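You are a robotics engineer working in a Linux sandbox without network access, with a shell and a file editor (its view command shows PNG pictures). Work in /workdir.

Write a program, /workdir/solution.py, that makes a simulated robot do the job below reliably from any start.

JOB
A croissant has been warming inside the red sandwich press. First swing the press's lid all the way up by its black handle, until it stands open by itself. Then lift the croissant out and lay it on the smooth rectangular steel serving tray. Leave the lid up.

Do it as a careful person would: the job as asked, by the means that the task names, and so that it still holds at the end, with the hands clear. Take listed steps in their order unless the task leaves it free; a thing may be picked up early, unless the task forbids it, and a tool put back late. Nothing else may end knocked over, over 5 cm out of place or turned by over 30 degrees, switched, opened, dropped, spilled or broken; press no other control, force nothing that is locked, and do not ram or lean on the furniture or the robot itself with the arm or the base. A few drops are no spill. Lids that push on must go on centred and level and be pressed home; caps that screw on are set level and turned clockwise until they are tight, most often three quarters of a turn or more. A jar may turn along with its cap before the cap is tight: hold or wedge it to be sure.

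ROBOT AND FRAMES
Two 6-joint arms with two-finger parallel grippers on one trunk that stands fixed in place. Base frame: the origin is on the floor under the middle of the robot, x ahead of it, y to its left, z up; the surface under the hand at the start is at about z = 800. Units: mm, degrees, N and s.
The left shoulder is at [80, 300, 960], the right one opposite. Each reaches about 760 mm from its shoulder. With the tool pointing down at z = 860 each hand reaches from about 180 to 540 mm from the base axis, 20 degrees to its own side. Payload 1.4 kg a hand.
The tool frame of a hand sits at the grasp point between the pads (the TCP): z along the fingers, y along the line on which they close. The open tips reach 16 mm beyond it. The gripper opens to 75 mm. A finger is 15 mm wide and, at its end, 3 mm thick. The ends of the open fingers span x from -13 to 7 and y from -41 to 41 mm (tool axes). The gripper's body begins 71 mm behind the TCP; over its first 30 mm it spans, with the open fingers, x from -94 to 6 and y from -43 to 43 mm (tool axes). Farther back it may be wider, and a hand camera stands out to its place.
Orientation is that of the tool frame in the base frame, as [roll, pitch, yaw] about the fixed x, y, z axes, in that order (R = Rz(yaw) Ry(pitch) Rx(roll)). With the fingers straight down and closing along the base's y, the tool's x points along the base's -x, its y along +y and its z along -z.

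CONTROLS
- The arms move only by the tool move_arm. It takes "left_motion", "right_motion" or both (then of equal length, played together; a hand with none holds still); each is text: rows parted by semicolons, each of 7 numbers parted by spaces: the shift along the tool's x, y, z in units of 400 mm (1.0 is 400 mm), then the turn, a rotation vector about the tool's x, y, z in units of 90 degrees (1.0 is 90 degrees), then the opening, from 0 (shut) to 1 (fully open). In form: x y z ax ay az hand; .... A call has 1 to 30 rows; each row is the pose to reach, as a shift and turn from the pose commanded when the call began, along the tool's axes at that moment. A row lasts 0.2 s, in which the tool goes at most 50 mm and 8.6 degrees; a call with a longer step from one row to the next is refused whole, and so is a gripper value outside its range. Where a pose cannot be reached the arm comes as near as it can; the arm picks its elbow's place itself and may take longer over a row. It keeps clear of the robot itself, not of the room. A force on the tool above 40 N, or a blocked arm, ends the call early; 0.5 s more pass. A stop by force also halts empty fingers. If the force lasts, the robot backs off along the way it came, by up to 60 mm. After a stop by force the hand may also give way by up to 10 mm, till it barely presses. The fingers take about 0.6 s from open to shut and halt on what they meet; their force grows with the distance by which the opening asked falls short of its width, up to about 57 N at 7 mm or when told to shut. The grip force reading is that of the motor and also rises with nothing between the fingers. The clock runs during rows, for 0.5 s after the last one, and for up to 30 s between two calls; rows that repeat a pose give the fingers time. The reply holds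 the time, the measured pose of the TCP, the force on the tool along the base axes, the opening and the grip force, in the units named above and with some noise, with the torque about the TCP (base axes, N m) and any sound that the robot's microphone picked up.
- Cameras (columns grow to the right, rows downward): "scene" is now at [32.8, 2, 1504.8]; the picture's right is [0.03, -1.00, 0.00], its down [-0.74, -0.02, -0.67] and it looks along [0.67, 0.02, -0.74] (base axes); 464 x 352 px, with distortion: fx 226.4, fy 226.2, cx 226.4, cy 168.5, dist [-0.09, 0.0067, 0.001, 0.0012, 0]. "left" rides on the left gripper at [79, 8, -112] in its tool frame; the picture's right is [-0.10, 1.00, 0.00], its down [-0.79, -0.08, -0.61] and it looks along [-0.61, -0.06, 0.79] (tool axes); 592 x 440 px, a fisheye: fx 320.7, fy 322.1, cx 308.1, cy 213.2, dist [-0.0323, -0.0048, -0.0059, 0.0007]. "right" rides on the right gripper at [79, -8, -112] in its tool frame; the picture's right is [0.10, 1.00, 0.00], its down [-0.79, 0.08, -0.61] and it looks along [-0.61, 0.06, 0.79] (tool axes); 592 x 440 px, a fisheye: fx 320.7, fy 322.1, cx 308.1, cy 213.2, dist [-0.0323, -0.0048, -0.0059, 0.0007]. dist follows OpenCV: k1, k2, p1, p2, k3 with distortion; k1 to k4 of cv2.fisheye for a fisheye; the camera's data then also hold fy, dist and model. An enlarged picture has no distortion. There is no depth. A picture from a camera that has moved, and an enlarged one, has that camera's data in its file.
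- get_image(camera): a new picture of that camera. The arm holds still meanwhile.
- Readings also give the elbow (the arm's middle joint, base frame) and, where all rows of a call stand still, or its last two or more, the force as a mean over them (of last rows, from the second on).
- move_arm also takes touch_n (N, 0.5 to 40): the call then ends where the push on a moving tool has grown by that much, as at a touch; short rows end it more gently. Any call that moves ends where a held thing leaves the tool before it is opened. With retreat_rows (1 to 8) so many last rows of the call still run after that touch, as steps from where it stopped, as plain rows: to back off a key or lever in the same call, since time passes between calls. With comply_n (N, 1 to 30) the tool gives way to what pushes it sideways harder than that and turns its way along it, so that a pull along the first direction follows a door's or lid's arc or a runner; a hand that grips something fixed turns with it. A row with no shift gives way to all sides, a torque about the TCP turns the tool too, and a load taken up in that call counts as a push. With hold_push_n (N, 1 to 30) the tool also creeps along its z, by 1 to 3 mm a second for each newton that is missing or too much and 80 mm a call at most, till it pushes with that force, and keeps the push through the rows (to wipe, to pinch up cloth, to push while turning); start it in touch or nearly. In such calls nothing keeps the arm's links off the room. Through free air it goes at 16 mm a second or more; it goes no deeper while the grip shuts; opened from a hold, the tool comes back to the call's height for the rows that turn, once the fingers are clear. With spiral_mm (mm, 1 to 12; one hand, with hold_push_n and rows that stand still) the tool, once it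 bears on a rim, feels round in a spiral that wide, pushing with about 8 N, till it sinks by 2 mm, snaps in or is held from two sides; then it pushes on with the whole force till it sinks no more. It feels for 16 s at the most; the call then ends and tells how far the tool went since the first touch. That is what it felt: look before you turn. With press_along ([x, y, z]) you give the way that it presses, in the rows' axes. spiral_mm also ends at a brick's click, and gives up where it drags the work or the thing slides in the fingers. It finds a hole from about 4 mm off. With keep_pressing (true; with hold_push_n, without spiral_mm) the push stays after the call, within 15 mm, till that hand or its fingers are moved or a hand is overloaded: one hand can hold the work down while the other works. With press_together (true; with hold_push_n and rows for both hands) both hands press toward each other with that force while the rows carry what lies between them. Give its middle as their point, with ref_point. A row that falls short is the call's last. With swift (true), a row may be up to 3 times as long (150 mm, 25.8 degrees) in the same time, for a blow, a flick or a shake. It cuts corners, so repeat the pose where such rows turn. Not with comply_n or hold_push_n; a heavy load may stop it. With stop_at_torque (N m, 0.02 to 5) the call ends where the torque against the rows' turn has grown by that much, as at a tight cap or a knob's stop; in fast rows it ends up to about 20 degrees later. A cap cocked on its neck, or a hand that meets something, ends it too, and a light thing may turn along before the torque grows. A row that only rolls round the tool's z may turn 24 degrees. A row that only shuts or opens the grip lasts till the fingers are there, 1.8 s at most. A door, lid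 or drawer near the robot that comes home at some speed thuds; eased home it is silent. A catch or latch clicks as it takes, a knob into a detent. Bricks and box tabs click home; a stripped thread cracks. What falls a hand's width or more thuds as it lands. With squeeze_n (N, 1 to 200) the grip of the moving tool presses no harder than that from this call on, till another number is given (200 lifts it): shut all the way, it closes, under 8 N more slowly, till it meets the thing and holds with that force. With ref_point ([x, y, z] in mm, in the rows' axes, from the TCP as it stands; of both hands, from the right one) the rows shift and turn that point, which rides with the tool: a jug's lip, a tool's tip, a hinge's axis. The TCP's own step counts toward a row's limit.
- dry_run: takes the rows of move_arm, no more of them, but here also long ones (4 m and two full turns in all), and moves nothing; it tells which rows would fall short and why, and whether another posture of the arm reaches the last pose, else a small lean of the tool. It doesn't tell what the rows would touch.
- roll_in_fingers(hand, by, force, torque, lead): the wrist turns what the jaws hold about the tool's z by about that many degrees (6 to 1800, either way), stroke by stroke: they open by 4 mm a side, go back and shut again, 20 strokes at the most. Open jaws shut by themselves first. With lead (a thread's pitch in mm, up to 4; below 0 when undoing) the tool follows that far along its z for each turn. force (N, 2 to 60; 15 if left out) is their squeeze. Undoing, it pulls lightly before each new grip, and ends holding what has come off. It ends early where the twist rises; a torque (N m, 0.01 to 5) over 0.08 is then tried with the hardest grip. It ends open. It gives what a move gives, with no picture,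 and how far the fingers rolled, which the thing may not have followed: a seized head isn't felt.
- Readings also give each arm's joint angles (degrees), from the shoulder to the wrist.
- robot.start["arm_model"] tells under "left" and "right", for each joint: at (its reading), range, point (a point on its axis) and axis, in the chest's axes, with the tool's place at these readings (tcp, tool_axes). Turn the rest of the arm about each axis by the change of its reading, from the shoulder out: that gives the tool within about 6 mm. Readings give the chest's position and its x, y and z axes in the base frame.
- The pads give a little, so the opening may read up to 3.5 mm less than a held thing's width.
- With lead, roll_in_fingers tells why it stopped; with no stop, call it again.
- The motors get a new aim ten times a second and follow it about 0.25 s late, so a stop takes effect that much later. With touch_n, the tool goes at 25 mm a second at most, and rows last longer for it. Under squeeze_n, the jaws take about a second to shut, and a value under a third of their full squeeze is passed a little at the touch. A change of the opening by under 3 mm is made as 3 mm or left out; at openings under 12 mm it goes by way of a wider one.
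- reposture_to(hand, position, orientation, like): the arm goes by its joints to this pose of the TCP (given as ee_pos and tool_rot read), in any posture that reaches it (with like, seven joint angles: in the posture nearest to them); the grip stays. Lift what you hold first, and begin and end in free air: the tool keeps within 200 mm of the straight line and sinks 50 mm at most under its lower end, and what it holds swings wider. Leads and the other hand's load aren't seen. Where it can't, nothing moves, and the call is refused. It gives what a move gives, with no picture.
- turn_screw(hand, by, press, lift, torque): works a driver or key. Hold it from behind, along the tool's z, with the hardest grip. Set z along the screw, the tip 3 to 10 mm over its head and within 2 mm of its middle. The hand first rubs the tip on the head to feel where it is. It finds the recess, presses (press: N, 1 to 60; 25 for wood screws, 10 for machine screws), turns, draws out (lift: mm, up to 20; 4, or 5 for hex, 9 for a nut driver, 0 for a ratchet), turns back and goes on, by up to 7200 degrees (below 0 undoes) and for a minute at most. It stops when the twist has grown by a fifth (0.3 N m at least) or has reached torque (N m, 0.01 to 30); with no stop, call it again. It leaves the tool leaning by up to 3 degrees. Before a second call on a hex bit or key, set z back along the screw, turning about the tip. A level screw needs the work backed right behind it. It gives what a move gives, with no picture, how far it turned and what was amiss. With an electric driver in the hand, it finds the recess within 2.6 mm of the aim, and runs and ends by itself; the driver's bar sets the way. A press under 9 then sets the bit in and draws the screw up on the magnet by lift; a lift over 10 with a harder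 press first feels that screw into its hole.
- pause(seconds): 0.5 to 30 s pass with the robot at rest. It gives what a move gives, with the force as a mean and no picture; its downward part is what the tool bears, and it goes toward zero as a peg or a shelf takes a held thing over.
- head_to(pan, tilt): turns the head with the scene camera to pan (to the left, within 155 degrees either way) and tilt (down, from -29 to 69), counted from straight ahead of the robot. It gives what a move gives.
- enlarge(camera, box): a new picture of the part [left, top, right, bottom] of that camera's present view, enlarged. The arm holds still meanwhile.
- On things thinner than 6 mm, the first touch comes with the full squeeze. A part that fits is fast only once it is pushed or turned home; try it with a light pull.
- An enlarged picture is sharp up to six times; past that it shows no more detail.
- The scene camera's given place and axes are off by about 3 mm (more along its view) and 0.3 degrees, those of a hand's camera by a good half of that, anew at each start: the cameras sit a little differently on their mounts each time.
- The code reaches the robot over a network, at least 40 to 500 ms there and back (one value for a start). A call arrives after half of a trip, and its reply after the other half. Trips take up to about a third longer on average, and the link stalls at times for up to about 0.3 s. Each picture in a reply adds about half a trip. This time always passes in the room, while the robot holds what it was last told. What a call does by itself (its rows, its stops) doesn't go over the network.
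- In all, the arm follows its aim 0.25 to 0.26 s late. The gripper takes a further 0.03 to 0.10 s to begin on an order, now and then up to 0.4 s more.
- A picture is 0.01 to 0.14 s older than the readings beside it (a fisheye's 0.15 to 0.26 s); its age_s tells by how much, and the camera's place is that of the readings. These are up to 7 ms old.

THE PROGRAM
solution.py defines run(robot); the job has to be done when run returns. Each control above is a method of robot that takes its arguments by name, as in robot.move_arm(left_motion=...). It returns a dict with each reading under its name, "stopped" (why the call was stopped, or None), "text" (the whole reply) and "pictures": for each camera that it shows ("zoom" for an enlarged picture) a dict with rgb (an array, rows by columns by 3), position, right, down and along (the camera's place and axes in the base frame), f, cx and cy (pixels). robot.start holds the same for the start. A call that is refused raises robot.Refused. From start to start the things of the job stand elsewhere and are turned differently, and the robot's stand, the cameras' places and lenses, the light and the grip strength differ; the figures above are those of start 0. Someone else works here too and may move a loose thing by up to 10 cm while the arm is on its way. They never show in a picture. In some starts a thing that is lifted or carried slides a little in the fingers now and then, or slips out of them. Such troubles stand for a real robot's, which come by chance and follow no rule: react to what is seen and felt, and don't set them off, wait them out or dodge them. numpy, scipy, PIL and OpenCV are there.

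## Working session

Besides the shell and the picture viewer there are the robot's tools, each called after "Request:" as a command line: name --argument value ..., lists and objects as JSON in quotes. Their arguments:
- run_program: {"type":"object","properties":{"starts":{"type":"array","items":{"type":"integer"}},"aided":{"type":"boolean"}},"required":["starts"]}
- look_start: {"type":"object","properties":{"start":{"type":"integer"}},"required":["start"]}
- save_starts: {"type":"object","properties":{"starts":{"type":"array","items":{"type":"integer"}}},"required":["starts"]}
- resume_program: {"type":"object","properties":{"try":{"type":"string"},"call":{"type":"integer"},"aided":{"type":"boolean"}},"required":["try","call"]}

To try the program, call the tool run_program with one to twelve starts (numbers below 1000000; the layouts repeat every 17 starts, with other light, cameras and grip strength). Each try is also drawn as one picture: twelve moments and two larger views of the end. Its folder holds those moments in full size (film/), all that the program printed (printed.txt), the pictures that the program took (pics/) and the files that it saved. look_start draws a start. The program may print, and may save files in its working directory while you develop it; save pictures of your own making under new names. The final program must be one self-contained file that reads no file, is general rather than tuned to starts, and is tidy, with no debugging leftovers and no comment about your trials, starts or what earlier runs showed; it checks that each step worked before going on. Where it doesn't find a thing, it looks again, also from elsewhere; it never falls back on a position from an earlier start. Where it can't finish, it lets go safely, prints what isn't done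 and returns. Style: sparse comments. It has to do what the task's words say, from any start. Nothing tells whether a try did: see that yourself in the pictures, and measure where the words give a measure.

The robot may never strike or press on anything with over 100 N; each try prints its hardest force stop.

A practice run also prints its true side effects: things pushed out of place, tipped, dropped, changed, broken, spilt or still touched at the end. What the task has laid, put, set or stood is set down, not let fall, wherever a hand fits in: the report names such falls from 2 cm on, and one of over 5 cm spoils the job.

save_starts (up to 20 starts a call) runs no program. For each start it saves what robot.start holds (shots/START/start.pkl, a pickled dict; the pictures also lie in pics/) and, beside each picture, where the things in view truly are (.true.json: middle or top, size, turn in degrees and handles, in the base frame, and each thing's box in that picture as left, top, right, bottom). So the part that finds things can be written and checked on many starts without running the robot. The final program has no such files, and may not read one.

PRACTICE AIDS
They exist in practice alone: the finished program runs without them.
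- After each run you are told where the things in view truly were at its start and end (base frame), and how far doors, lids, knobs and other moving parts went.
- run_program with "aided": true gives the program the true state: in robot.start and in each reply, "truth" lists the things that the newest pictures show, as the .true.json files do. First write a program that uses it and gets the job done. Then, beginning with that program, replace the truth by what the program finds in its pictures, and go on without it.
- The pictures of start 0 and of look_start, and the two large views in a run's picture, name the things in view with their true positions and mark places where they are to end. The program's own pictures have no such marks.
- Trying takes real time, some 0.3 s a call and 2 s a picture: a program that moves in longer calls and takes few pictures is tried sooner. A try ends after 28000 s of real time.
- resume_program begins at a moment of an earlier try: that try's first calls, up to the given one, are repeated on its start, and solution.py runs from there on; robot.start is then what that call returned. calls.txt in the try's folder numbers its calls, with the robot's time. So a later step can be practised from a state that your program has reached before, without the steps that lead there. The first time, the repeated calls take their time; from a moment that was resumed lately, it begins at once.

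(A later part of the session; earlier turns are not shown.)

```bash
cd /workdir; cat dev/p2.py
```

```text
# ---------------------------------------------------------------- the job

class Job:
    GRIP_SIDE = 40.

    def __init__(self, robot):
        self.robot = robot
        self.left, self.right = Arm(robot, 'left'), Arm(robot, 'right')
        self.scene = None
        self.press = None
        self.bottles = []
        self.handle_roll = -90.

    # looking

    def face(self, pan, tilt):
        self.robot.head_to(pan=pan, tilt=tilt)
        self.scene = self.robot.get_image(camera='scene')['pictures']['scene']

    def zoom(self, points=None):
        """The scene camera's view of the given points, or all of it, without the arms."""
        size = np.array(self.scene['rgb'].shape[1::-1])
        box = [0, 0, *(size - 1)]
        if points is not None:
            seen = (points - self.scene['position']) @ np.array([self.scene[k] for k in ('right', 'down', 'along')]).T
            pixels = cv2.projectPoints(seen, np.zeros(3), np.zeros(3), lens(self.scene), np.array(self.scene['dist']))[0][:, 0]
            box = [*np.clip(pixels.min(0), 0, size - 60), *np.clip(pixels.max(0), 60, size - 1)]
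        view = View(self.robot.enlarge(camera='scene', box=[int(b) for b in box])['pictures']['zoom'])
        return view.hide(self.left.outline() + self.right.outline())

    def search(self, what, find):
        """Tries a finder, then again with the head turned."""
        for head in (None, (0, 49), (22, 52), (-22, 52), (0, 62), (0, 49)):
            if head:
                self.face(*head)
            found = find()
            if found is not None:
                return found
        raise Trouble('I cannot find the ' + what)

    def track_press(self, near, lids):
        """Fits the press around an earlier estimate; None if it does not match there."""
        top = 330 if max(lids) > 20 else 60
        view = self.zoom(near.place(block((-350, 70), (-210, 210), (-70, top))))
        press, match = match_press(view, [(*near.state[:3], lid) for lid in lids])
        return press if match > .55 and -3 < press.lid < 108 else None

    def spot_press(self):
        view = self.zoom()
        seen = view.red()
        view.hide([(block((810, 3000), (-2000, 2000), (800, 1500)), 1)])
        guesses = []
        for lid in (LID_SHUT, LID_OPEN):
            def misfit(x):
                drawn = view.paint(Press(*x).parts(view.at))
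                return np.square(soften((drawn - seen) * view.valid, 4)).sum()

            guesses.append(min(((x, y, 0, lid) for x in range(560, 820, 35) for y in range(-250, 400, 35)), key=misfit))
        press, _ = match_press(view, guesses)
        return self.track_press(press, [press.lid])

    def see_press(self, *lids):
        press = self.track_press(self.press, lids or [self.press.lid]) if self.press else None
        self.press = press or self.search('sandwich press', self.spot_press)
        return self.press

    # moving

    def withdraw(self, arm, back=0.):
        """Backs the hand out along its fingers and parks it where it hides nothing."""
        if back:
            arm.move([(arm.aim_p - back * arm.R[:, 2], arm.aim_R)], step=20)
        if arm is self.left:
            poses = [([230, 380, 960], tool(85, 20))]
        else:
            poses = [([230, -300, 940], tool(90)), ([160, -440, 930], tool(90, -55))]
        if length(arm.p - poses[-1][0]) > 40:
            via = arm.p + arm.inward(arm.p) * max(length((arm.p - arm.shoulder)[:2]) - 300, 0)
            via[2] = np.clip(arm.p[2] + 45, 0, 1030) if arm.p[2] > 940 or not back else 985
            arm.travel([(via, arm.R if arm.R[2, 2] < -.4 else tool(50, 0, -45))] + poses, opening=1)

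    # the lid

    def handle_pose(self, lid, closing=False):
        """The hand's true pose with the handle's bar between its fingers. A closing hand stays square to the lid."""
        pitch = min(90 - lid, 80) if closing else np.interp(lid, [0, 50, 70, 85, 100], [33, 30, 18, 0, -16])
        R = tool(pitch, self.press.yaw, self.handle_roll)
        return self.press.bar(lid, self.GRIP_SIDE) + self.grip_depth(lid, closing) * R[:, 2], R

    @staticmethod
    def grip_depth(lid, closing):
        """The bar creeps into the jaws as it turns in them."""
        return 30. if closing else np.interp(lid, [40, 80], [14, 22])

    def felt_lid(self, closing=False):
        p, R = self.left.true_pose()
        lid = self.press.lid
        for _ in range(3):
            lid = self.press.lid_for(p - self.grip_depth(lid, closing) * R[:, 2])
        return lid

    def take_handle(self):
        arm = self.left
        arm.shift, arm.twist = np.zeros(3), np.eye(3)
        room = {}
        for self.handle_roll in (-90., 90.):
            p, R = self.handle_pose(self.press.lid)
            room[self.handle_roll] = min(arm.slack(p - 84 * R[:, 2] + 30 * UP, R), arm.slack(p - 50 * R[:, 2], R),
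                                         arm.slack(*self.handle_pose(90)) + 8)
        self.handle_roll = max(room, key=room.get)
        for _ in range(5):
            before = self.press
            p, R = self.handle_pose(before.lid)
            arm.travel([arm.as_read(p - 84 * R[:, 2] + 30 * UP, R)], opening=.7)
            if length(self.see_press().bar(0) - before.bar(0)) > 12:
                continue
            view = arm.look()
            shift, twist, match = match_hand(view, arm, self.press.parts(view.at), view.red(), (20, 20, 20, 5, 5, 5),
                                             (24, 24, 24, 16, 16, 10, 10, 6, 4, 4, 2, 2))
            if match < .7 or length(shift) > 70 or length(turn_of(twist)) > 12:
                continue
            change = length(shift - arm.shift)
            arm.shift, arm.twist = shift, twist
            if change < 7:
                break
        else:
            return False
        p, R = arm.as_read(*self.handle_pose(self.press.lid))
        if not all(arm.steer(p - back * R[:, 2], R, tolerance=4, tries=2, step=15) for back in (50, 0)):
            return False
        arm.move(opening=0, hold=2, squeeze_n=20)
        return self.holds_handle()

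    def holds_handle(self):
        return 12 < self.left.width < 30

    def swing(self, goal, closing=False):
        """Moves the held lid along its arc until the hand reads the goal angle or stops following."""
        arm, stalled = self.left, 0
        for _ in range(40):
            now = self.felt_lid(closing)
            along = self.press.bar(now + .5) - self.press.bar(now - .5)
            along /= length(along)
            lead = arm.aim_p - arm.p
            if abs(goal - now) < 1.2 or not self.holds_handle() or stalled > 6 or lead @ along < -20:
                break
            p, R = arm.as_read(*self.handle_pose(now + np.clip(goal - now, -9, 9), closing))
            keep = np.interp(now, [45, 75], [.75, 0])
            lead = keep * lead + (np.interp(now, [45, 75], [.75, .6]) - keep) * (lead @ along) * along
            moved = arm.move([(p + lead, turn(keep * turn_of(arm.aim_R @ arm.R.T)) @ R)], step=15, angle=3)
            if not moved or abs(self.felt_lid(closing) - now) < 1:
                stalled += 1 if moved else 3

    def raise_lid(self):
        arm, regripped = self.left, False
        self.swing(80)
        for _ in range(8):
            if not self.holds_handle():
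                break
            felt = self.felt_lid()
            lid = self.see_press(felt - 10, felt + 5).lid
            arm.shift = arm.shift + self.press.bar(lid) - self.press.bar(self.felt_lid())
            goal = min(lid + 12, 97.5)
            while goal > lid and arm.slack(*arm.as_read(*self.handle_pose(goal))) < 8:
                goal -= .5
            if goal >= lid + 2:
                self.swing(goal)
            elif LID_BALANCES < lid < LID_UP and not regripped:
                # At full stretch, a new grip nearer the fingertips takes the lid the rest of the way.
                arm.move(opening=.45, hold=2)
                arm.steer(arm.p - 30 * arm.R[:, 2], arm.R, tries=1, step=15)
                arm.move(opening=0, hold=2)
                regripped = True
            else:
                break

    def release_handle(self):
        """A lid that would fall is lowered first."""
        if self.holds_handle() and self.press.lid < LID_BALANCES:
            self.swing(LID_SHUT + 1, closing=True)
        self.left.move(opening=.65, hold=4)
        self.withdraw(self.left, 85)

    def open_lid(self):
        attempts = 0
        while self.see_press(LID_SHUT, LID_OPEN).lid < LID_UP:
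            attempts += 1
            if attempts > 4:
                raise Trouble('I cannot get the lid to stand open')
            try:
                if self.take_handle():
                    self.raise_lid()
            finally:
                self.release_handle()
```

```bash
cd /workdir; cat dev/p3.py; cat dev/hooks.py; cat dev/sim_drop.py
```

```text
    # the croissant

    def spot_croissant(self):
        item, match = match_croissant(self.zoom(block((260, 780), (-480, 400), (COUNTER_Z, 880))), self.press)
        if match > .35:
            item, match = match_croissant(self.zoom(item.middle + block((-90, 90), (-110, 110), (-20, 20))), self.press)
        return item if match > .5 else None

    def tray_match(self, expected=None):
        return match_tray(self.zoom(block((260, 760), (-480, 120), (COUNTER_Z, 815))).hide(self.press.solid()), expected)

    def spot_tray(self):
        tray, match = self.tray_match()
        return tray if match > .42 else None

    def recheck_tray(self, tray):
        """The same tray if it has stayed, a new one if it has moved, None if that is unclear."""
        now, match = self.tray_match(tray)
        return tray if length(now.middle - tray.middle) < 18 else now if match > .45 else None

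    def is_free(self, arm, p, R, reach=REACH_MARGIN):
        """Whether the arm reaches this true pose with the hand clear of the press and of bottles."""
        hand = p + Arm.HAND @ R.T
        return (arm.slack(*arm.as_read(p, R)) >= reach and not self.press.touches(hand, 12)
                and all(np.linalg.norm(hand[:, :2] - foot, axis=1).min() > 70 for foot in self.bottles))

    def plan_pick(self, arm, item):
        """The most upright grasp across the croissant's middle, as (cost, position, orientation)."""
        options = [(across ** 2 + .12 * (along - 12 * np.sign(yaw)) ** 2 + .8 * (abs(yaw) - 90) ** 2, across, along, yaw)
                   for across in range(-30, 31, 3) for along in range(-35, 36, 5) for yaw in (90, 78, 102, -90, -78, -102)]
        for cost, across, along, yaw in sorted(options):
            R = item.axes @ rot('xy', (-along, across)) @ tool(90, yaw)
            height = TIP_GAP - (Arm.TIPS @ R[2]).min() - item.HEIGHT
            p = item.middle + R[:, 2] * height / R[2, 2]
            if self.is_free(arm, p, R) and self.is_free(arm, p - 70 * R[:, 2], R, REACH_MARGIN - 4):
                return cost, p, R
        return None

    def plan_lay(self, arm, grip, roll, tray):
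        """Where to hold the hand so that the croissant lies well inside the rim and nearly level."""
        middle, axes = grip
        across = np.cross(UP, arm.inward(tray.middle))
        spots = tray.middle + block(range(-70, 71, 10), range(-100, 101, 10), [Croissant.HEIGHT]) @ tray.axes.T
        options = []
        for yaw in range(-180, 180, 12):
            outline = Croissant.OUTLINE @ rot('z', yaw).T
            margins = np.array([tray.margin(spot + outline) for spot in spots])
            for tilt in range(0, 37, 3):
                R = turn(across * tilt) @ rot('z', yaw) @ axes.T
                rolling = arm.roll(tray.middle, R) - roll
                costs = tilt ** 2 + np.maximum(55 - margins, 0) ** 2 + .008 * rolling ** 2
                hands = spots - R @ middle + UP * tilt * .25
                fits = [k for k in np.argsort(np.linalg.norm(hands - arm.shoulder, axis=1)) if margins[k] > 14]
                if fits and arm.slack(*arm.as_read(hands[fits[0]], R)) >= REACH_MARGIN:
                    options += [(costs[k] + .02 * length(spots[k] - tray.middle) ** 2, hands[k], R) for k in fits]
        return next((o for o in sorted(options, key=lambda o: o[0]) if self.is_free(arm, *o[1:])), None)

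    def sight(self, arm, item, spread, yaw_spread):
        """Corrects the hand's offset by the croissant in its camera; returns the change, or None without a match."""
        view = arm.look()
        crust = view.brown(item.middle)
        expected = cv2.GaussianBlur(view.moved(arm.shift, arm.twist, arm.p).paint(item.parts()), (0, 0), 20)
        patches = blobs(crust * view.valid)
        if not patches:
            return None
        seen = crust * cv2.dilate(max(patches, key=lambda b: (b * expected).sum()), np.ones((9, 9)))
        shift, twist, match = match_hand(view, arm, item.parts(), seen, (spread, spread, spread, .5, .5, yaw_spread),
                                         (40, 40, 24, 24, 16, 10, 6, 4, 4))
        if match < .65 or length(shift) > 55 or length(turn_of(twist)) > 16:
            return None
        change = length(shift - arm.shift)
        arm.shift, arm.twist = shift, twist
        return change

    def pick(self, arm, item):
        """Grips and lifts the croissant. Returns its middle and axes in the tool frame, or None."""
        _, p, R = self.plan_pick(arm, item)
        view_point = p - 70 * R[:, 2] + 15 * R[:, 0]
        above = np.array([*(view_point + 80 * arm.inward(p))[:2], 985])
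        if not arm.travel([arm.as_read(above, R), arm.as_read(view_point, R)], opening=1):
            return None
        plan = self.plan_pick(arm, item) if self.sight(arm, item, 25, 5) is not None else None
        if plan is None:
            return None
        _, p, R = plan
        for back in (45, 28):
            for _ in range(3):
                arm.steer(*arm.as_read(p - back * R[:, 2], R), tolerance=5, tries=2, step=15)
                change = self.sight(arm, item, 10, 1.5)
                if change is None:
                    return None
                if change < 5:
                    break
        arm.steer(*arm.as_read(p - 11 * R[:, 2], R), tolerance=5, tries=2, step=10)
        arm.steer(*arm.as_read(p, R), tries=2, step=8)
        arm.move(opening=0, hold=12, squeeze_n=SQUEEZE)
        hand, axes = arm.true_pose()
        arm.steer(arm.p + LIFT * UP, arm.R, tolerance=6, tries=2, step=10)
        # A large sideways offset may be the croissant's own, so only a usual amount is kept.
        arm.shift[:2] *= 15 / max(15, length(arm.shift[:2]))
        if self.holds_croissant(arm):
            return (item.middle - hand) @ axes, axes.T @ item.axes
        if arm.width > 10:
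            self.set_down(arm, hand, axes)
        return None

    def holds_croissant(self, arm):
        if not 10 < arm.width < 70:
            return False
        view = arm.look()
        between = view.paint([(ball(arm.p, 20), 1)]) * view.valid
        return (view.brown(arm.p) * between).sum() > .25 * between.sum()

    def carry(self, arm, grip, p, R):
        """Takes the croissant to just above a pose, keeping low. False if the arm stopped on the way."""
        load = np.vstack([Arm.HAND, grip[0] + (Croissant.OUTLINE - UP * Croissant.HEIGHT) @ grip[1].T])
        poses = []
        for q, Q in arm.line(arm.true_pose(), (p, R), 25, 12):
            q[2] = p[2] + 32
            while self.press.touches(q + load @ Q.T, 20) and q[2] < 930:
                q[2] += 5
            for _ in range(15):
                if arm.slack(*arm.as_read(q, Q)) < 8:
                    q = q + 3 * arm.inward(q)
            poses.append(arm.as_read(q, Q))
        return arm.travel(poses, step=28, angle=6.5)

    def set_down(self, arm, p, R):
        """Lowers the croissant until the hand stops following, and lets go."""
        p, R = arm.as_read(p, R)
        arm.steer(p + 26 * UP, R, tolerance=5, tries=2, step=12)
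        arm.move([(arm.aim_p - 8 * UP, arm.aim_R)], step=8)
        heights = [arm.p[2]]
        while len(heights) < 14 and (len(heights) < 4 or heights[-4] - heights[-1] > 8) and arm.width > 10:
            if not arm.move([(arm.aim_p - 5.5 * UP, arm.aim_R)]):
                break
            heights.append(arm.p[2])
        held = arm.width > 10
        arm.move([(arm.aim_p + 9 * UP, arm.aim_R)])
        # The lower finger of a leaning hand sinks as it opens, so the hand rises with it.
        rise = abs(arm.R[2, 1]) * (75 - arm.width) / 2
        for opening in np.linspace(arm.width / 75, 1, 3)[1:]:
            arm.move([(arm.aim_p + rise / 2 * UP, arm.aim_R)], opening=opening, hold=1)
        return held

    def lay(self, arm, grip, tray):
        """Lays the held croissant on the tray, or else within the other arm's reach, or else back where it was."""
        p, R = arm.true_pose()
        home = (p - LIFT * UP, R)
        try:
            tray = self.recheck_tray(tray) or tray
            for _ in range(4):
                roll = arm.roll(arm.p, arm.R)
                plan = self.plan_lay(arm, grip, roll, tray)
                relay = not plan and Tray(self.press.place([-335, -60, 0])[:2], self.press.yaw)
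                plan = plan or self.plan_lay(arm, grip, roll, relay)
                arrived = plan and self.carry(arm, grip, *plan[1:])
                if not plan or not self.holds_croissant(arm):
                    break
                if arrived:
                    now = tray if relay else self.recheck_tray(tray)
                    if now is tray:
                        return self.set_down(arm, *plan[1:])
                    if now is None:
                        self.carry(arm, grip, *home)
                        now = self.spot_tray()
                    if now is None:
                        break
                    tray = now
            return False
        finally:
            if arm.opening < 1 and arm.width > 10:
                self.carry(arm, grip, *home)
                self.set_down(arm, *home)

    def choose_arm(self, item, tray):
        costs = {}
        for arm in (self.left, self.right):
            arm.shift, arm.twist = np.zeros(3), np.eye(3)
            pick = self.plan_pick(arm, item)
            if pick:
                cost, p, R = pick
                lay = self.plan_lay(arm, ((item.middle - p) @ R, R.T @ item.axes), arm.roll(p, R), tray)
                costs[arm] = 4 * cost + (lay[0] if lay else 1e5)
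        if not costs:
            raise Trouble('the croissant is out of reach')
        return min(costs, key=costs.get)

    def move_croissant(self, item, tray):
        self.bottles = bottles(self.zoom(block((280, 740), (-600, 0), (COUNTER_Z, 900))))
        arm = self.choose_arm(item, tray)
        try:
            grip = self.pick(arm, item)
            return grip is not None and self.lay(arm, grip, tray)
        finally:
            arm.move(opening=1, hold=2)
            self.withdraw(arm, 60)

    def serve(self):
        """Moves the croissant until it is seen inside the tray's rim after being set down."""
        laid = False
        for attempt in range(9):
            self.open_lid()
            item = self.search('croissant', self.spot_croissant)
            tray = self.search('serving tray', self.spot_tray)
            if laid and tray.margin(item.place(item.OUTLINE)) > 4:
                return
            if attempt < 8:
                laid = self.move_croissant(item, tray)
        raise Trouble('the croissant did not end up on the tray')

    def do(self):
        self.withdraw(self.right)
        self.withdraw(self.left)
        self.face(0, 49)
        self.serve()


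def run(robot):
    job = Job(robot)
    try:
        job.do()
        print('Done: the lid stands open and the croissant lies on the tray.')
    except (Trouble, robot.Refused) as trouble:
        lid = '' if job.press and job.press.lid >= LID_UP else 'the lid does not stand open, and '
        print('Not done: %sthe croissant is not known to lie on the tray (%s).' % (lid, trouble))


import pickle, inspect, traceback
np.set_printoptions(precision=1,suppress=True,linewidth=250)
LOGF=open('log.txt','w'); REC=[]; STATE={'seen':{}}
def log(*a): print(*a,file=LOGF,flush=True)
def tru(name):
    return STATE.get('truth',{}).get(name)
class Spy:
    def __init__(s,robot):
        s.r=robot; s.start=robot.start; s.Refused=robot.Refused; s.note('start',robot.start)
    def note(s,tag,r):
        if 'left_ee_pos' in r: STATE['h']={k:v for k,v in r.items() if k not in('pictures','text','truth','arm_model')}
        if r.get('pictures'):
            T={t['name']:t for t in r.get('truth',[])}; STATE.setdefault('truth',{}).update(T)
            J=STATE.get('job')
            REC.append((tag,{k:v for k,v in r.items() if k in('pictures','truth')},dict(STATE['h'],press=J and J.press and J.press.state,est=J and {a.side:(a.shift,a.twist) for a in(J.left,J.right)})))
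            if T: log('  pic',len(REC)-1,tag,*[(k[-9:],t.get('pivot',t['centre']),t.get('now',t.get('yaw',''))) for k,t in T.items() if k in('sandwich press plate','wholemeal croissant','serving tray') and STATE.setdefault('seen',{}).get(k)!=str(t)]); STATE['seen'].update({k:str(t) for k,t in T.items()})
            else: log('  pic',len(REC)-1,tag)
    def __getattr__(s,name):
        def call(**kw):
            r=getattr(s.r,name)(**kw)
            fs=[f.function for f in inspect.stack(0)[1:6] if f.function not in('zoom','look','run','run0','move','<lambda>','<listcomp>')]
            s.note('.'.join(fs[:2][::-1]),r); STATE['last']=r; STATE['tag']='.'.join(fs[:2][::-1]); return r
        return call
_move=Arm.move
def move(s,*a,**k):
    ok=_move(s,*a,**k); r=STATE['last']; n=s.side
    ex=[l for l in r['text'].split('\n') if not l.startswith(('left_','right_','time','chest','head','left joints','right joints'))]
    log(n[0],STATE['tag'],'t%.0f'%r['time'],'p',s.p,'lead',s.aim_p-s.p,turn_of(s.aim_R@s.R.T),'F',np.array(r[n+'_contact_force']).round(),'w',s.width,'sl %.0f'%s.slack(s.aim_p,s.aim_R),r['stopped'] or '',[e[-75:] for e in ex] or '')
    return ok
Arm.move=move
def spy(name,fmt):
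    f=globals()[name]
    def g(*a,**k):
        r=f(*a,**k); log('   ',name,*fmt(r)); return r
    globals()[name]=g
spy('match_press',lambda r:(r[0].state,round(r[1],2)))
spy('match_hand',lambda r:(r[0],turn_of(r[1]),round(r[2],2)))
spy('match_tray',lambda r:(r[0].middle[:2],r[0].yaw,round(r[1],2)))
if 'match_croissant' in globals(): spy('match_croissant',lambda r:(np.r_[r[0].middle,turn_of(r[0].axes)[2]] if r[0] else None,round(r[1],2)))
spy('bottles',lambda r:r)
def spym(name):
    f=getattr(Job,name)
    def g(s,arm,*a):
        r=f(s,arm,*a); log('   ',name,arm.side,*((round(r[0]),r[1],r[2][:,2]*100,r[2][:,0]*100) if isinstance(r,tuple) else [r])); return r
    setattr(Job,name,g)
for n in('plan_pick','plan_lay','holds_croissant'): spym(n)
_init=Job.__init__
def init(s,*a): _init(s,*a); STATE['job']=s
Job.__init__=init
_trouble=Trouble.__init__
def trouble(s,*a): log('TROUBLE',*a); _trouble(s,*a)
Trouble.__init__=trouble
run0=run
def run(robot):
    try: run0(Spy(robot))
    except Exception: log(traceback.format_exc()); print(traceback.format_exc()[-600:])
    finally: pickle.dump(REC,open('rec.pkl','wb'))
import os
_carry=Job.carry
def carry(s,arm,grip,p,R):
    if STATE.get('dropped'): return _carry(s,arm,grip,p,R)
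    STATE['dropped']=True
    n=int(abs(float(s.robot.start['pictures']['scene']['position'][0]))*10+float(s.robot.start['pictures']['scene']['f'])*10)
    frac=[.8,.4,.45,.55,.65,.72][n%6]
    log('DROP at',frac,os.getcwd())
    tr=arm.travel
    arm.travel=lambda poses,**o: tr(poses[:max(1,int(len(poses)*frac))],**o)
    _carry(s,arm,grip,p,R); del arm.travel
    arm.move(opening=1,hold=4); arm.move(opening=0,hold=3)
    return False
Job.carry=carry
```

```bash
cd /workdir; ls runs | tail -30; for s in 55; do d=$(ls -d runs/018*start$s); grep -n "DROP" $d/log.txt; awk '/DROP/{f=1} f' $d/log.txt | cut -c1-230 | head -70; done
```

```text
012_start104
012_start105
012_start106
012_start107
012_start108
012_start109
012_start110
012_start111
013_start104
014_start104
015_start104
015_start109
016_start104
016_start105
017_start51
017_start52
017_start53
017_start54
017_start56
017_start58
017_start59
017_start63
018_start52
018_start54
018_start55
018_start56
018_start57
018_start58
018_start59
018_start63
82:DROP at 0.72 /workdir/runs/018_start55
DROP at 0.72 /workdir/runs/018_start55
l carry.travel t92 p [522.  -38.7 865.2] lead [ 1.9 -3.2 -6.1] [ 0.1  0.  -0.1] F [-0.  0.  1.] w 31.6 sl 22  
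l lay.carry t94 p [522.  -38.7 865.2] lead [ 1.9 -3.2 -6.1] [-0.   0.1 -0. ] F [-1.  1.  2.] w 75.0 sl 22  
l lay.carry t100 p [522.  -38.7 865.2] lead [ 1.9 -3.2 -6.1] [-0.   0.1 -0. ] F [-1.  0.  1.] w 0.0 sl 22  
    holds_croissant left False
l serve.move_croissant t102 p [522.  -38.7 865.2] lead [ 1.9 -3.2 -6.1] [-0.   0.1 -0. ] F [-0.  1.  1.] w 74.8 sl 22  
l move_croissant.withdraw t104 p [510.1 -25.  908.6] lead [-0.6  1.5  5.8] [-0.5 -0.3 -0.1] F [ 4. -3. -1.] w 74.8 sl 24  
l withdraw.travel t111 p [227.  377.8 958.9] lead [3.  2.2 1.1] [0.3 0.  0. ] F [-2. -3. -3.] w 74.8 sl 40  
  pic 20 see_press.track_press ('croissant', [518.0, -46.0, 825.0], '')
    match_press [739.5 195.6  -0.1 100.5] 0.83
  pic 21 search.spot_croissant
    match_croissant [531.1 -43.3 821.   -6. ] 0.7
  pic 22 search.spot_croissant
    match_croissant [529.1 -44.3 821.   -6.2] 0.86
  pic 23 spot_tray.tray_match
    match_tray [ 539.2 -148.3] 100.0 0.59
  pic 24 serve.move_croissant
    bottles [ 528.  -370.7]
    plan_pick left 197 [527.6 -40.8 833.3] [ 12.2 -27.4 -95.4] [-34.6 -91.3  21.8]
    plan_lay left 440 [ 498.6 -159.7  835.3] [ 23.5 -41.6 -87.8] [-47.4 -83.8  27.1]
    plan_pick right 116 [529.  -45.3 826.6] [  1.9  17.3 -98.5] [-10.3  98.   17. ]
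    plan_lay right 235 [ 517.6 -142.5  829.6] [  3.3  11.6 -99.3] [-99.5   9.5  -2.2]
    plan_pick right 116 [529.  -45.3 826.6] [  1.9  17.3 -98.5] [-10.3  98.   17. ]
r pick.travel t122 p [528.2 -46.7 902. ] lead [-2.   4.1 -4. ] [0.3 0.6 0.2] F [-13.  -6.  -3.] w 75.0 sl 11  
  pic 25 pick.sight
    match_hand [ 5.5  3.6 13.7] [-0.  -0.1  5.4] 0.85
    plan_pick right 94 [528.1 -45.6 829.1] [ 12.1  16.2 -97.9] [ -8.8 -98.1 -17.3]
r pick.steer t124 p [534.8 -42.3 897.2] lead [0. 0. 0.] [0. 0. 0.] F [ 1.  0. -1.] w 75.0 sl 0  ['joint 4 at its end (1 is at the shoulder); short by 1.0 mm and 6.0 degrees)']
  pic 26 pick.sight
    match_hand [-4.4 -0.4 12. ] [-0.1 -0.1  3.6] 0.86
r pick.steer t126 p [529.7 -44.5 895.2] lead [0. 0. 0.] [0. 0. 0.] F [-1. -1.  1.] w 75.0 sl 0  ['joint 4 at its end (1 is at the shoulder); short by 2.0 mm and 6.0 degrees)']
  pic 27 pick.sight
    match_hand [-6.6 -2.  10.4] [-0.1 -0.3  2.4] 0.86
r pick.steer t128 p [525.4 -46.6 889. ] lead [0. 0. 0.] [0. 0. 0.] F [-2.  0.  1.] w 75.0 sl 0  ['joint 4 at its end (1 is at the shoulder); short by 3.0 mm and 7.0 degrees)']
  pic 28 pick.sight
    match_hand [-6.9 -3.1 11.3] [-0.1 -0.5  1.5] 0.85
r pick.steer t129 p [523.2 -46.9 887.9] lead [0. 0. 0.] [0. 0. 0.] F [-1. -1.  2.] w 75.0 sl 0  ['joint 4 at its end (1 is at the shoulder); short by 3.0 mm and 3.0 degrees)']
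r pick.steer t131 p [515.5 -51.  878.1] lead [0. 0. 0.] [0. 0. 0.] F [-1. -1.  0.] w 75.0 sl 0  ['joint 4 at its end (1 is at the shoulder); short by 5.0 mm and 7.0 degrees)']
r move_croissant.pick t138 p [514.7 -51.3 875.7] lead [0.8 0.3 2.4] [ 0.  -0.4 -0.2] F [-1. -1. -0.] w 0.0 sl 0  
r pick.steer t140 p [517.  -50.1 880.1] lead [0. 0. 0.] [0. 0. 0.] F [-1. -0. -1.] w 0.0 sl 0  ['joint 4 at its end (1 is at the shoulder); short by 8.0 mm and 0.0 degrees)']
    holds_croissant right False
r serve.move_croissant t141 p [516.4 -49.6 878.1] lead [ 0.6 -0.5  2. ] [ 0.1 -0.3  0.2] F [ 1.  0. -2.] w 75.0 sl 0  
r move_croissant.withdraw t142 p [516.7 -50.9 890.7] lead [0. 0. 0.] [0. 0. 0.] F [ 0.  0. -2.] w 75.0 sl 0  ['oint 4 at its end (1 is at the shoulder); short by 10.0 mm and 0.0 degrees)']
r withdraw.travel t148 p [ 153.6 -438.2  944.2] lead [  6.4  -1.8 -14.2] [ 0.2 -1.1 -0.6] F [ 0.  4. -2.] w 75.0 sl 46  
  pic 29 see_press.track_press
    match_press [739.9 195.8  -0.1 100.7] 0.83
  pic 30 search.spot_croissant
    match_croissant [531.4 -42.6 821.   -4.4] 0.7
  pic 31 search.spot_croissant
    match_croissant [529.1 -44.3 821.   -6.2] 0.86
  pic 32 spot_tray.tray_match
    match_tray [ 539.2 -148.3] 100.0 0.6
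  pic 33 serve.move_croissant
    bottles [ 527.9 -370.8]
    plan_pick left 197 [527.5 -40.8 833.3] [ 12.2 -27.4 -95.4] [-34.5 -91.3  21.8]
    plan_lay left 440 [ 498.6 -159.7  835.3] [ 23.5 -41.6 -87.8] [-47.4 -83.8  27.1]
    plan_pick right 116 [529.  -45.3 826.6] [  1.9  17.3 -98.5] [-10.3  98.   17. ]
    plan_lay right 235 [ 517.6 -142.5  829.6] [  3.3  11.6 -99.3] [-99.5   9.5  -2.2]
    plan_pick right 116 [529.  -45.3 826.6] [  1.9  17.3 -98.5] [-10.3  98.   17. ]
r pick.travel t158 p [521.2 -45.9 906. ] lead [ 5.   3.3 -8. ] [ 0.6 -0.6 -0. ] F [-12.  -5.  -3.] w 75.0 sl 11  
  pic 34 pick.sight
    match_hand [ 4.8  3.  14.9] [0.  0.  4.9] 0.86
    plan_pick right 94 [528.1 -45.6 829.1] [ 12.1  16.2 -97.9] [ -8.8 -98.1 -17.3]
r pick.steer t161 p [525.7 -43.1 899.2] lead [0. 0. 0.] [0. 0. 0.] F [-5. -2. -1.] w 75.0 sl 1  ['joint 4 at its end (1 is at the shoulder); short by 1.0 mm and 7.0 degrees)']
  pic 35 pick.sight
    match_hand [-3.5  0.1  9.8] [ 0.  -0.1  3.9] 0.87
r pick.steer t162 p [523.7 -45.1 893.6] lead [0. 0. 0.] [0. 0. 0.] F [4. 1. 0.] w 75.0 sl 0  ['joint 4 at its end (1 is at the shoulder); short by 2.0 mm and 7.0 degrees)']
  pic 36 pick.sight
    match_hand [-5.7 -1.7  8.4] [ 0.  -0.3  2.2] 0.86
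r pick.steer t164 p [524.7 -45.6 894. ] lead [0. 0. 0.] [0. 0. 0.] F [-2. -0. -1.] w 75.0 sl 0  ['joint 4 at its end (1 is at the shoulder); short by 2.0 mm and 6.0 degrees)']
```

```bash
cd /workdir; for s in 59 63; do d=$(ls -d runs/018*start$s); grep -n "DROP" $d/log.txt; awk '/DROP/{f=1} f' $d/log.txt | cut -c1-230 | head -40; done; cat dev/pv.py
```

```text
76:DROP at 0.45 /workdir/runs/018_start59
DROP at 0.45 /workdir/runs/018_start59
l carry.travel t73 p [532.2  75.3 911.3] lead [ 0.2 -3.8  0.5] [-0.6  0.  -0.1] F [-12.   3.  -3.] w 39.1 sl 37  
l lay.carry t75 p [532.7  75.2 911.7] lead [-0.3 -3.7  0.1] [-0.6  0.1 -0.1] F [-4.  1. -2.] w 75.0 sl 37  
l lay.carry t80 p [534.7  73.5 914.3] lead [-2.3 -2.  -2.5] [-0.2  0.5 -0.1] F [-2.  1. -0.] w 0.1 sl 37  
    holds_croissant left False
l serve.move_croissant t82 p [534.7  73.6 914.3] lead [-2.3 -2.1 -2.5] [-0.2  0.5 -0.1] F [-2.  1.  0.] w 74.6 sl 37  
l move_croissant.withdraw t83 p [525.1  93.4 958.1] lead [-0.3 -1.5  9.6] [-0.9 -0.8 -0.3] F [-0. -0. -3.] w 74.6 sl 32  
l withdraw.travel t89 p [232.7 377.9 960.3] lead [-2.7  2.1 -0.3] [ 0.2 -0.2  0. ] F [ 2. -1.  1.] w 74.6 sl 40  
  pic 19 see_press.track_press ('croissant', [569.0, 1.0, 834.0], '')
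    match_press [682.2 191.7  -0.6  99.1] 0.8
  pic 20 search.spot_croissant
    match_croissant [580.   11.8 821.  -58.5] 0.72
  pic 21 search.spot_croissant
    match_croissant [573.1   9.2 821.  -61.1] 0.67
  pic 22 spot_tray.tray_match
    match_tray [ 548.7 -115.5] 176.0 0.59
  pic 23 serve.move_croissant
    bottles [ 469.5 -377.7]
    plan_pick left None
    plan_pick right 704 [563.7  -3.2 840.4] [ 38.   49.9 -77.9] [-88.1  -6.3 -46.9]
    plan_lay right 40 [ 555.4 -131.4  840.4] [ 13.2  61.3 -77.9] [-77.1 -43.  -46.9]
    plan_pick right 704 [563.7  -3.2 840.4] [ 38.   49.9 -77.9] [-88.1  -6.3 -46.9]
r pick.travel t95 p [521.3 -43.  890.9] lead [ 2.6  3.9 -3. ] [ 0.1 -0.4 -0.3] F [-9. -4. -0.] w 75.0 sl 81  
  pic 24 pick.sight
    match_hand [30.6 18.9  5. ] [ 0.3  0.5 -8.6] 0.68
    plan_pick right 704 [563.7  -3.2 840.4] [ 38.   49.9 -77.9] [-88.1  -6.3 -46.9]
r pick.steer t96 p [516.6 -42.7 873.9] lead [ 0.7  0.1 -5. ] [0.3 0.1 0.1] F [-4. -1.  1.] w 75.0 sl 82  
  pic 25 pick.sight
    match_hand [47.6 38.  -2.1] [  0.2   0.9 -10.5] 0.71
r serve.move_croissant t97 p [516.6 -42.6 874. ] lead [ 0.7  0.  -5.1] [0.3 0.1 0.2] F [-3. -2.  1.] w 75.0 sl 82  
r move_croissant.withdraw t98 p [500.8 -73.1 912.3] lead [-2.4 -1.9  3.4] [0.3 0.1 0.1] F [ 9.  2. -0.] w 75.0 sl 92  
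r withdraw.travel t103 p [ 157.9 -437.   929.6] lead [ 2.1 -3.   0.4] [-0.4 -0.4 -0. ] F [-2.  4. -2.] w 75.0 sl 46  
  pic 26 see_press.track_press
    match_press [682.5 191.9  -0.6  99.2] 0.8
  pic 27 search.spot_croissant
    match_croissant [579.2  11.9 821.  -59.4] 0.71
  pic 28 search.spot_croissant
    match_croissant [574.7   9.2 821.  -59. ] 0.66
  pic 29 spot_tray.tray_match
    match_tray [ 548.1 -115.2] 178.0 0.59
81:DROP at 0.65 /workdir/runs/018_start63
DROP at 0.65 /workdir/runs/018_start63
l carry.travel t73 p [436.6   3.3 906.2] lead [ 0.4 -1.3 -3.3] [0.3 0.6 0. ] F [-4.  3. -1.] w 37.1 sl 29  
l lay.carry t75 p [436.4   3.3 905.8] lead [ 0.6 -1.3 -2.9] [-0.   0.2  0.1] F [-5.  4. -1.] w 75.0 sl 29  
l lay.carry t80 p [437.4   3.  905. ] lead [-0.4 -1.  -2.1] [-0.   0.2  0. ] F [-1.  1. -0.] w 0.1 sl 29  
    holds_croissant left False
l serve.move_croissant t82 p [437.8   2.7 905. ] lead [-0.8 -0.7 -2.1] [ 0.1  0.3 -0. ] F [-2.  2. -1.] w 75.0 sl 29  
l move_croissant.withdraw t83 p [437.5  10.5 964.1] lead [ 1.   1.7 -2.1] [ 0.   0.3 -0.1] F [-0. -2. -0.] w 75.0 sl 12  
l withdraw.travel t89 p [230.7 378.1 961.7] lead [-0.7  1.9 -1.7] [ 0.2  0.1 -0.1] F [ 4. -1.  3.] w 75.0 sl 40  
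  pic 21 see_press.track_press ('croissant', [441.0, -12.0, 833.0], '')
    match_press [680.9 191.8  -0.2 100.3] 0.8
  pic 22 search.spot_croissant
    match_croissant [448.9  -4.3 821.  -29.9] 0.74
  pic 23 search.spot_croissant
    match_croissant [448.4  -9.6 821.  -35.2] 0.78
  pic 24 spot_tray.tray_match
    match_tray [ 357.2 -124.2] 172.0 0.63
  pic 25 serve.move_croissant
    bottles [ 467.7 -376.9]
    plan_pick left 9 [447.5 -10.3 827.2] [ 14.2  11.2 -98.3] [56.1 81.  17.3]
    plan_lay left 69 [ 368.6 -106.   828.7] [ 20.3   2.6 -97.9] [56.2 81.5 13.8]
    plan_pick right 58 [448.  -10.1 825. ] [ 10.   14.2 -98.5] [-56.8 -80.4 -17.4]
    plan_lay right 9 [ 356.9 -124.9  825. ] [  7.1  15.9 -98.5] [-40.1 -90.  -17.4]
    plan_pick left 9 [447.5 -10.3 827.2] [ 14.2  11.2 -98.3] [56.1 81.  17.3]
l pick.travel t96 p [444.5  -8.7 902.2] lead [ 1.4  2.7 -3.5] [ 0.8  0.3 -0.3] F [-10.  10.  -3.] w 75.0 sl 14  
  pic 26 pick.sight
    match_hand [20.  14.8 34.6] [  0.   -0.1 -14.8] 0.73
    plan_pick left 0 [448.8  -9.  825.1] [-10.  -14.2 -98.5] [-56.8 -80.4  17.4]
l pick.steer t98 p [454.8 -17.8 889.9] lead [0. 0. 0.] [0. 0. 0.] F [-7.  6. -2.] w 75.0 sl 2  ['joint 4 at its end (1 is at the shoulder); short by 2.0 mm and 7.0 degrees)']
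  pic 27 pick.sight
    match_hand [ 5.  21.7 31. ] [  0.1  -0.3 -16.6] 0.76
l serve.move_croissant t99 p [454.9 -18.1 890.3] lead [-0.1  0.3 -0.4] [0.1 0.1 0. ] F [-4.  4. -2.] w 75.0 sl 2  
l move_croissant.withdraw t100 p [454.8 -18.5 891.5] lead [0. 0. 0.] [0. 0. 0.] F [ 3. -5. -2.] w 75.0 sl 2  ['joint 4 at its end (1 is at the shoulder); short by 8.0 mm and 0.0 degrees)']
l withdraw.travel t106 p [217.3 387.  993.8] lead [ 12.7  -7.  -33.8] [-2.7 -3.1  0.4] F [-1. -2. -1.] w 75.0 sl 40  
  pic 28 see_press.track_press
    match_press [680.8 191.9  -0.2 100.5] 0.8
  pic 29 search.spot_croissant
    match_croissant [449.   -4.2 821.  -29.8] 0.74
  pic 30 search.spot_croissant
    match_croissant [448.4  -9.6 821.  -35.3] 0.78
  pic 31 spot_tray.tray_match
import sys,pickle,cv2,numpy as np
# pv.py cols W run:from:to | run:i,j
cols=int(sys.argv[1]); W=int(sys.argv[2]); ims=[]
for a in sys.argv[3:]:
    run,*sel=a.split(':'); R=pickle.load(open(f'/workdir/runs/{run}/rec.pkl','rb'))
    ids=range(len(R))[int(sel[0] or 0):int(sel[1]) if sel[1] else None] if len(sel)==2 else [int(i)%len(R) for i in sel[0].split(',')]
    for i in ids:
        t,r,h=R[i]; im=list(r['pictures'].values())[0]['rgb'][:,:,::-1].copy(); s=W/im.shape[1]
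        im=cv2.resize(im,(W,int(im.shape[0]*s)),interpolation=cv2.INTER_AREA if s<1 else cv2.INTER_CUBIC)
        cv2.putText(im,f'{run} {i} {t}',(3,14),0,0.42,(0,255,0),1); ims.append(im)
H=max(i.shape[0] for i in ims)
ims=[np.pad(i,((0,H-i.shape[0]),(0,0),(0,0))) for i in ims]
while len(ims)%cols: ims.append(np.zeros_like(ims[0]))
cv2.imwrite('/workdir/dev/m0.png',np.vstack([np.hstack(ims[k:k+cols]) for k in range(0,len(ims),cols)]))
```

```bash
cd /workdir; python dev/pv.py 3 520 018_start59:21,24,25 018_start63:23,26,27; grep -h "match_hand" runs/011*/log.txt runs/012*/log.txt | wc -l; cat dev/t5.py | head -30
```

```text
119
import pickle,glob,cv2,numpy as np,sys,time
sys.path.insert(0,'/workdir/dev'); from main import *
from multiprocessing import Pool
cv2.setNumThreads(1)
def one(d):
    R=pickle.load(open(d+'/rec.pkl','rb')); out=[]
    for i,(tag,r,h) in enumerate(R):
        if 'spot_croissant' not in tag or len(out)>=6: continue
        v=View(r['pictures']['zoom']); T=[t for t in r['truth'] if 'croissant' in t['name']]
        if not T: continue
        t=time.time(); it,m=match_croissant(v,Press(*h['press']))
        e=(it.middle-T[0]['centre']) if it else np.zeros(3)
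        out.append('%.2f%s(%d,%d,%d)'%(m,'',*e))
    return d[-11:]+' '+' '.join(out)+' %.1fs'%(time.time()-t)
with Pool(4) as p:
    for l in p.map(one,sorted(sum([glob.glob('/workdir/runs/'+a+'_*') for a in sys.argv[1:]],[]))): print(l)
```

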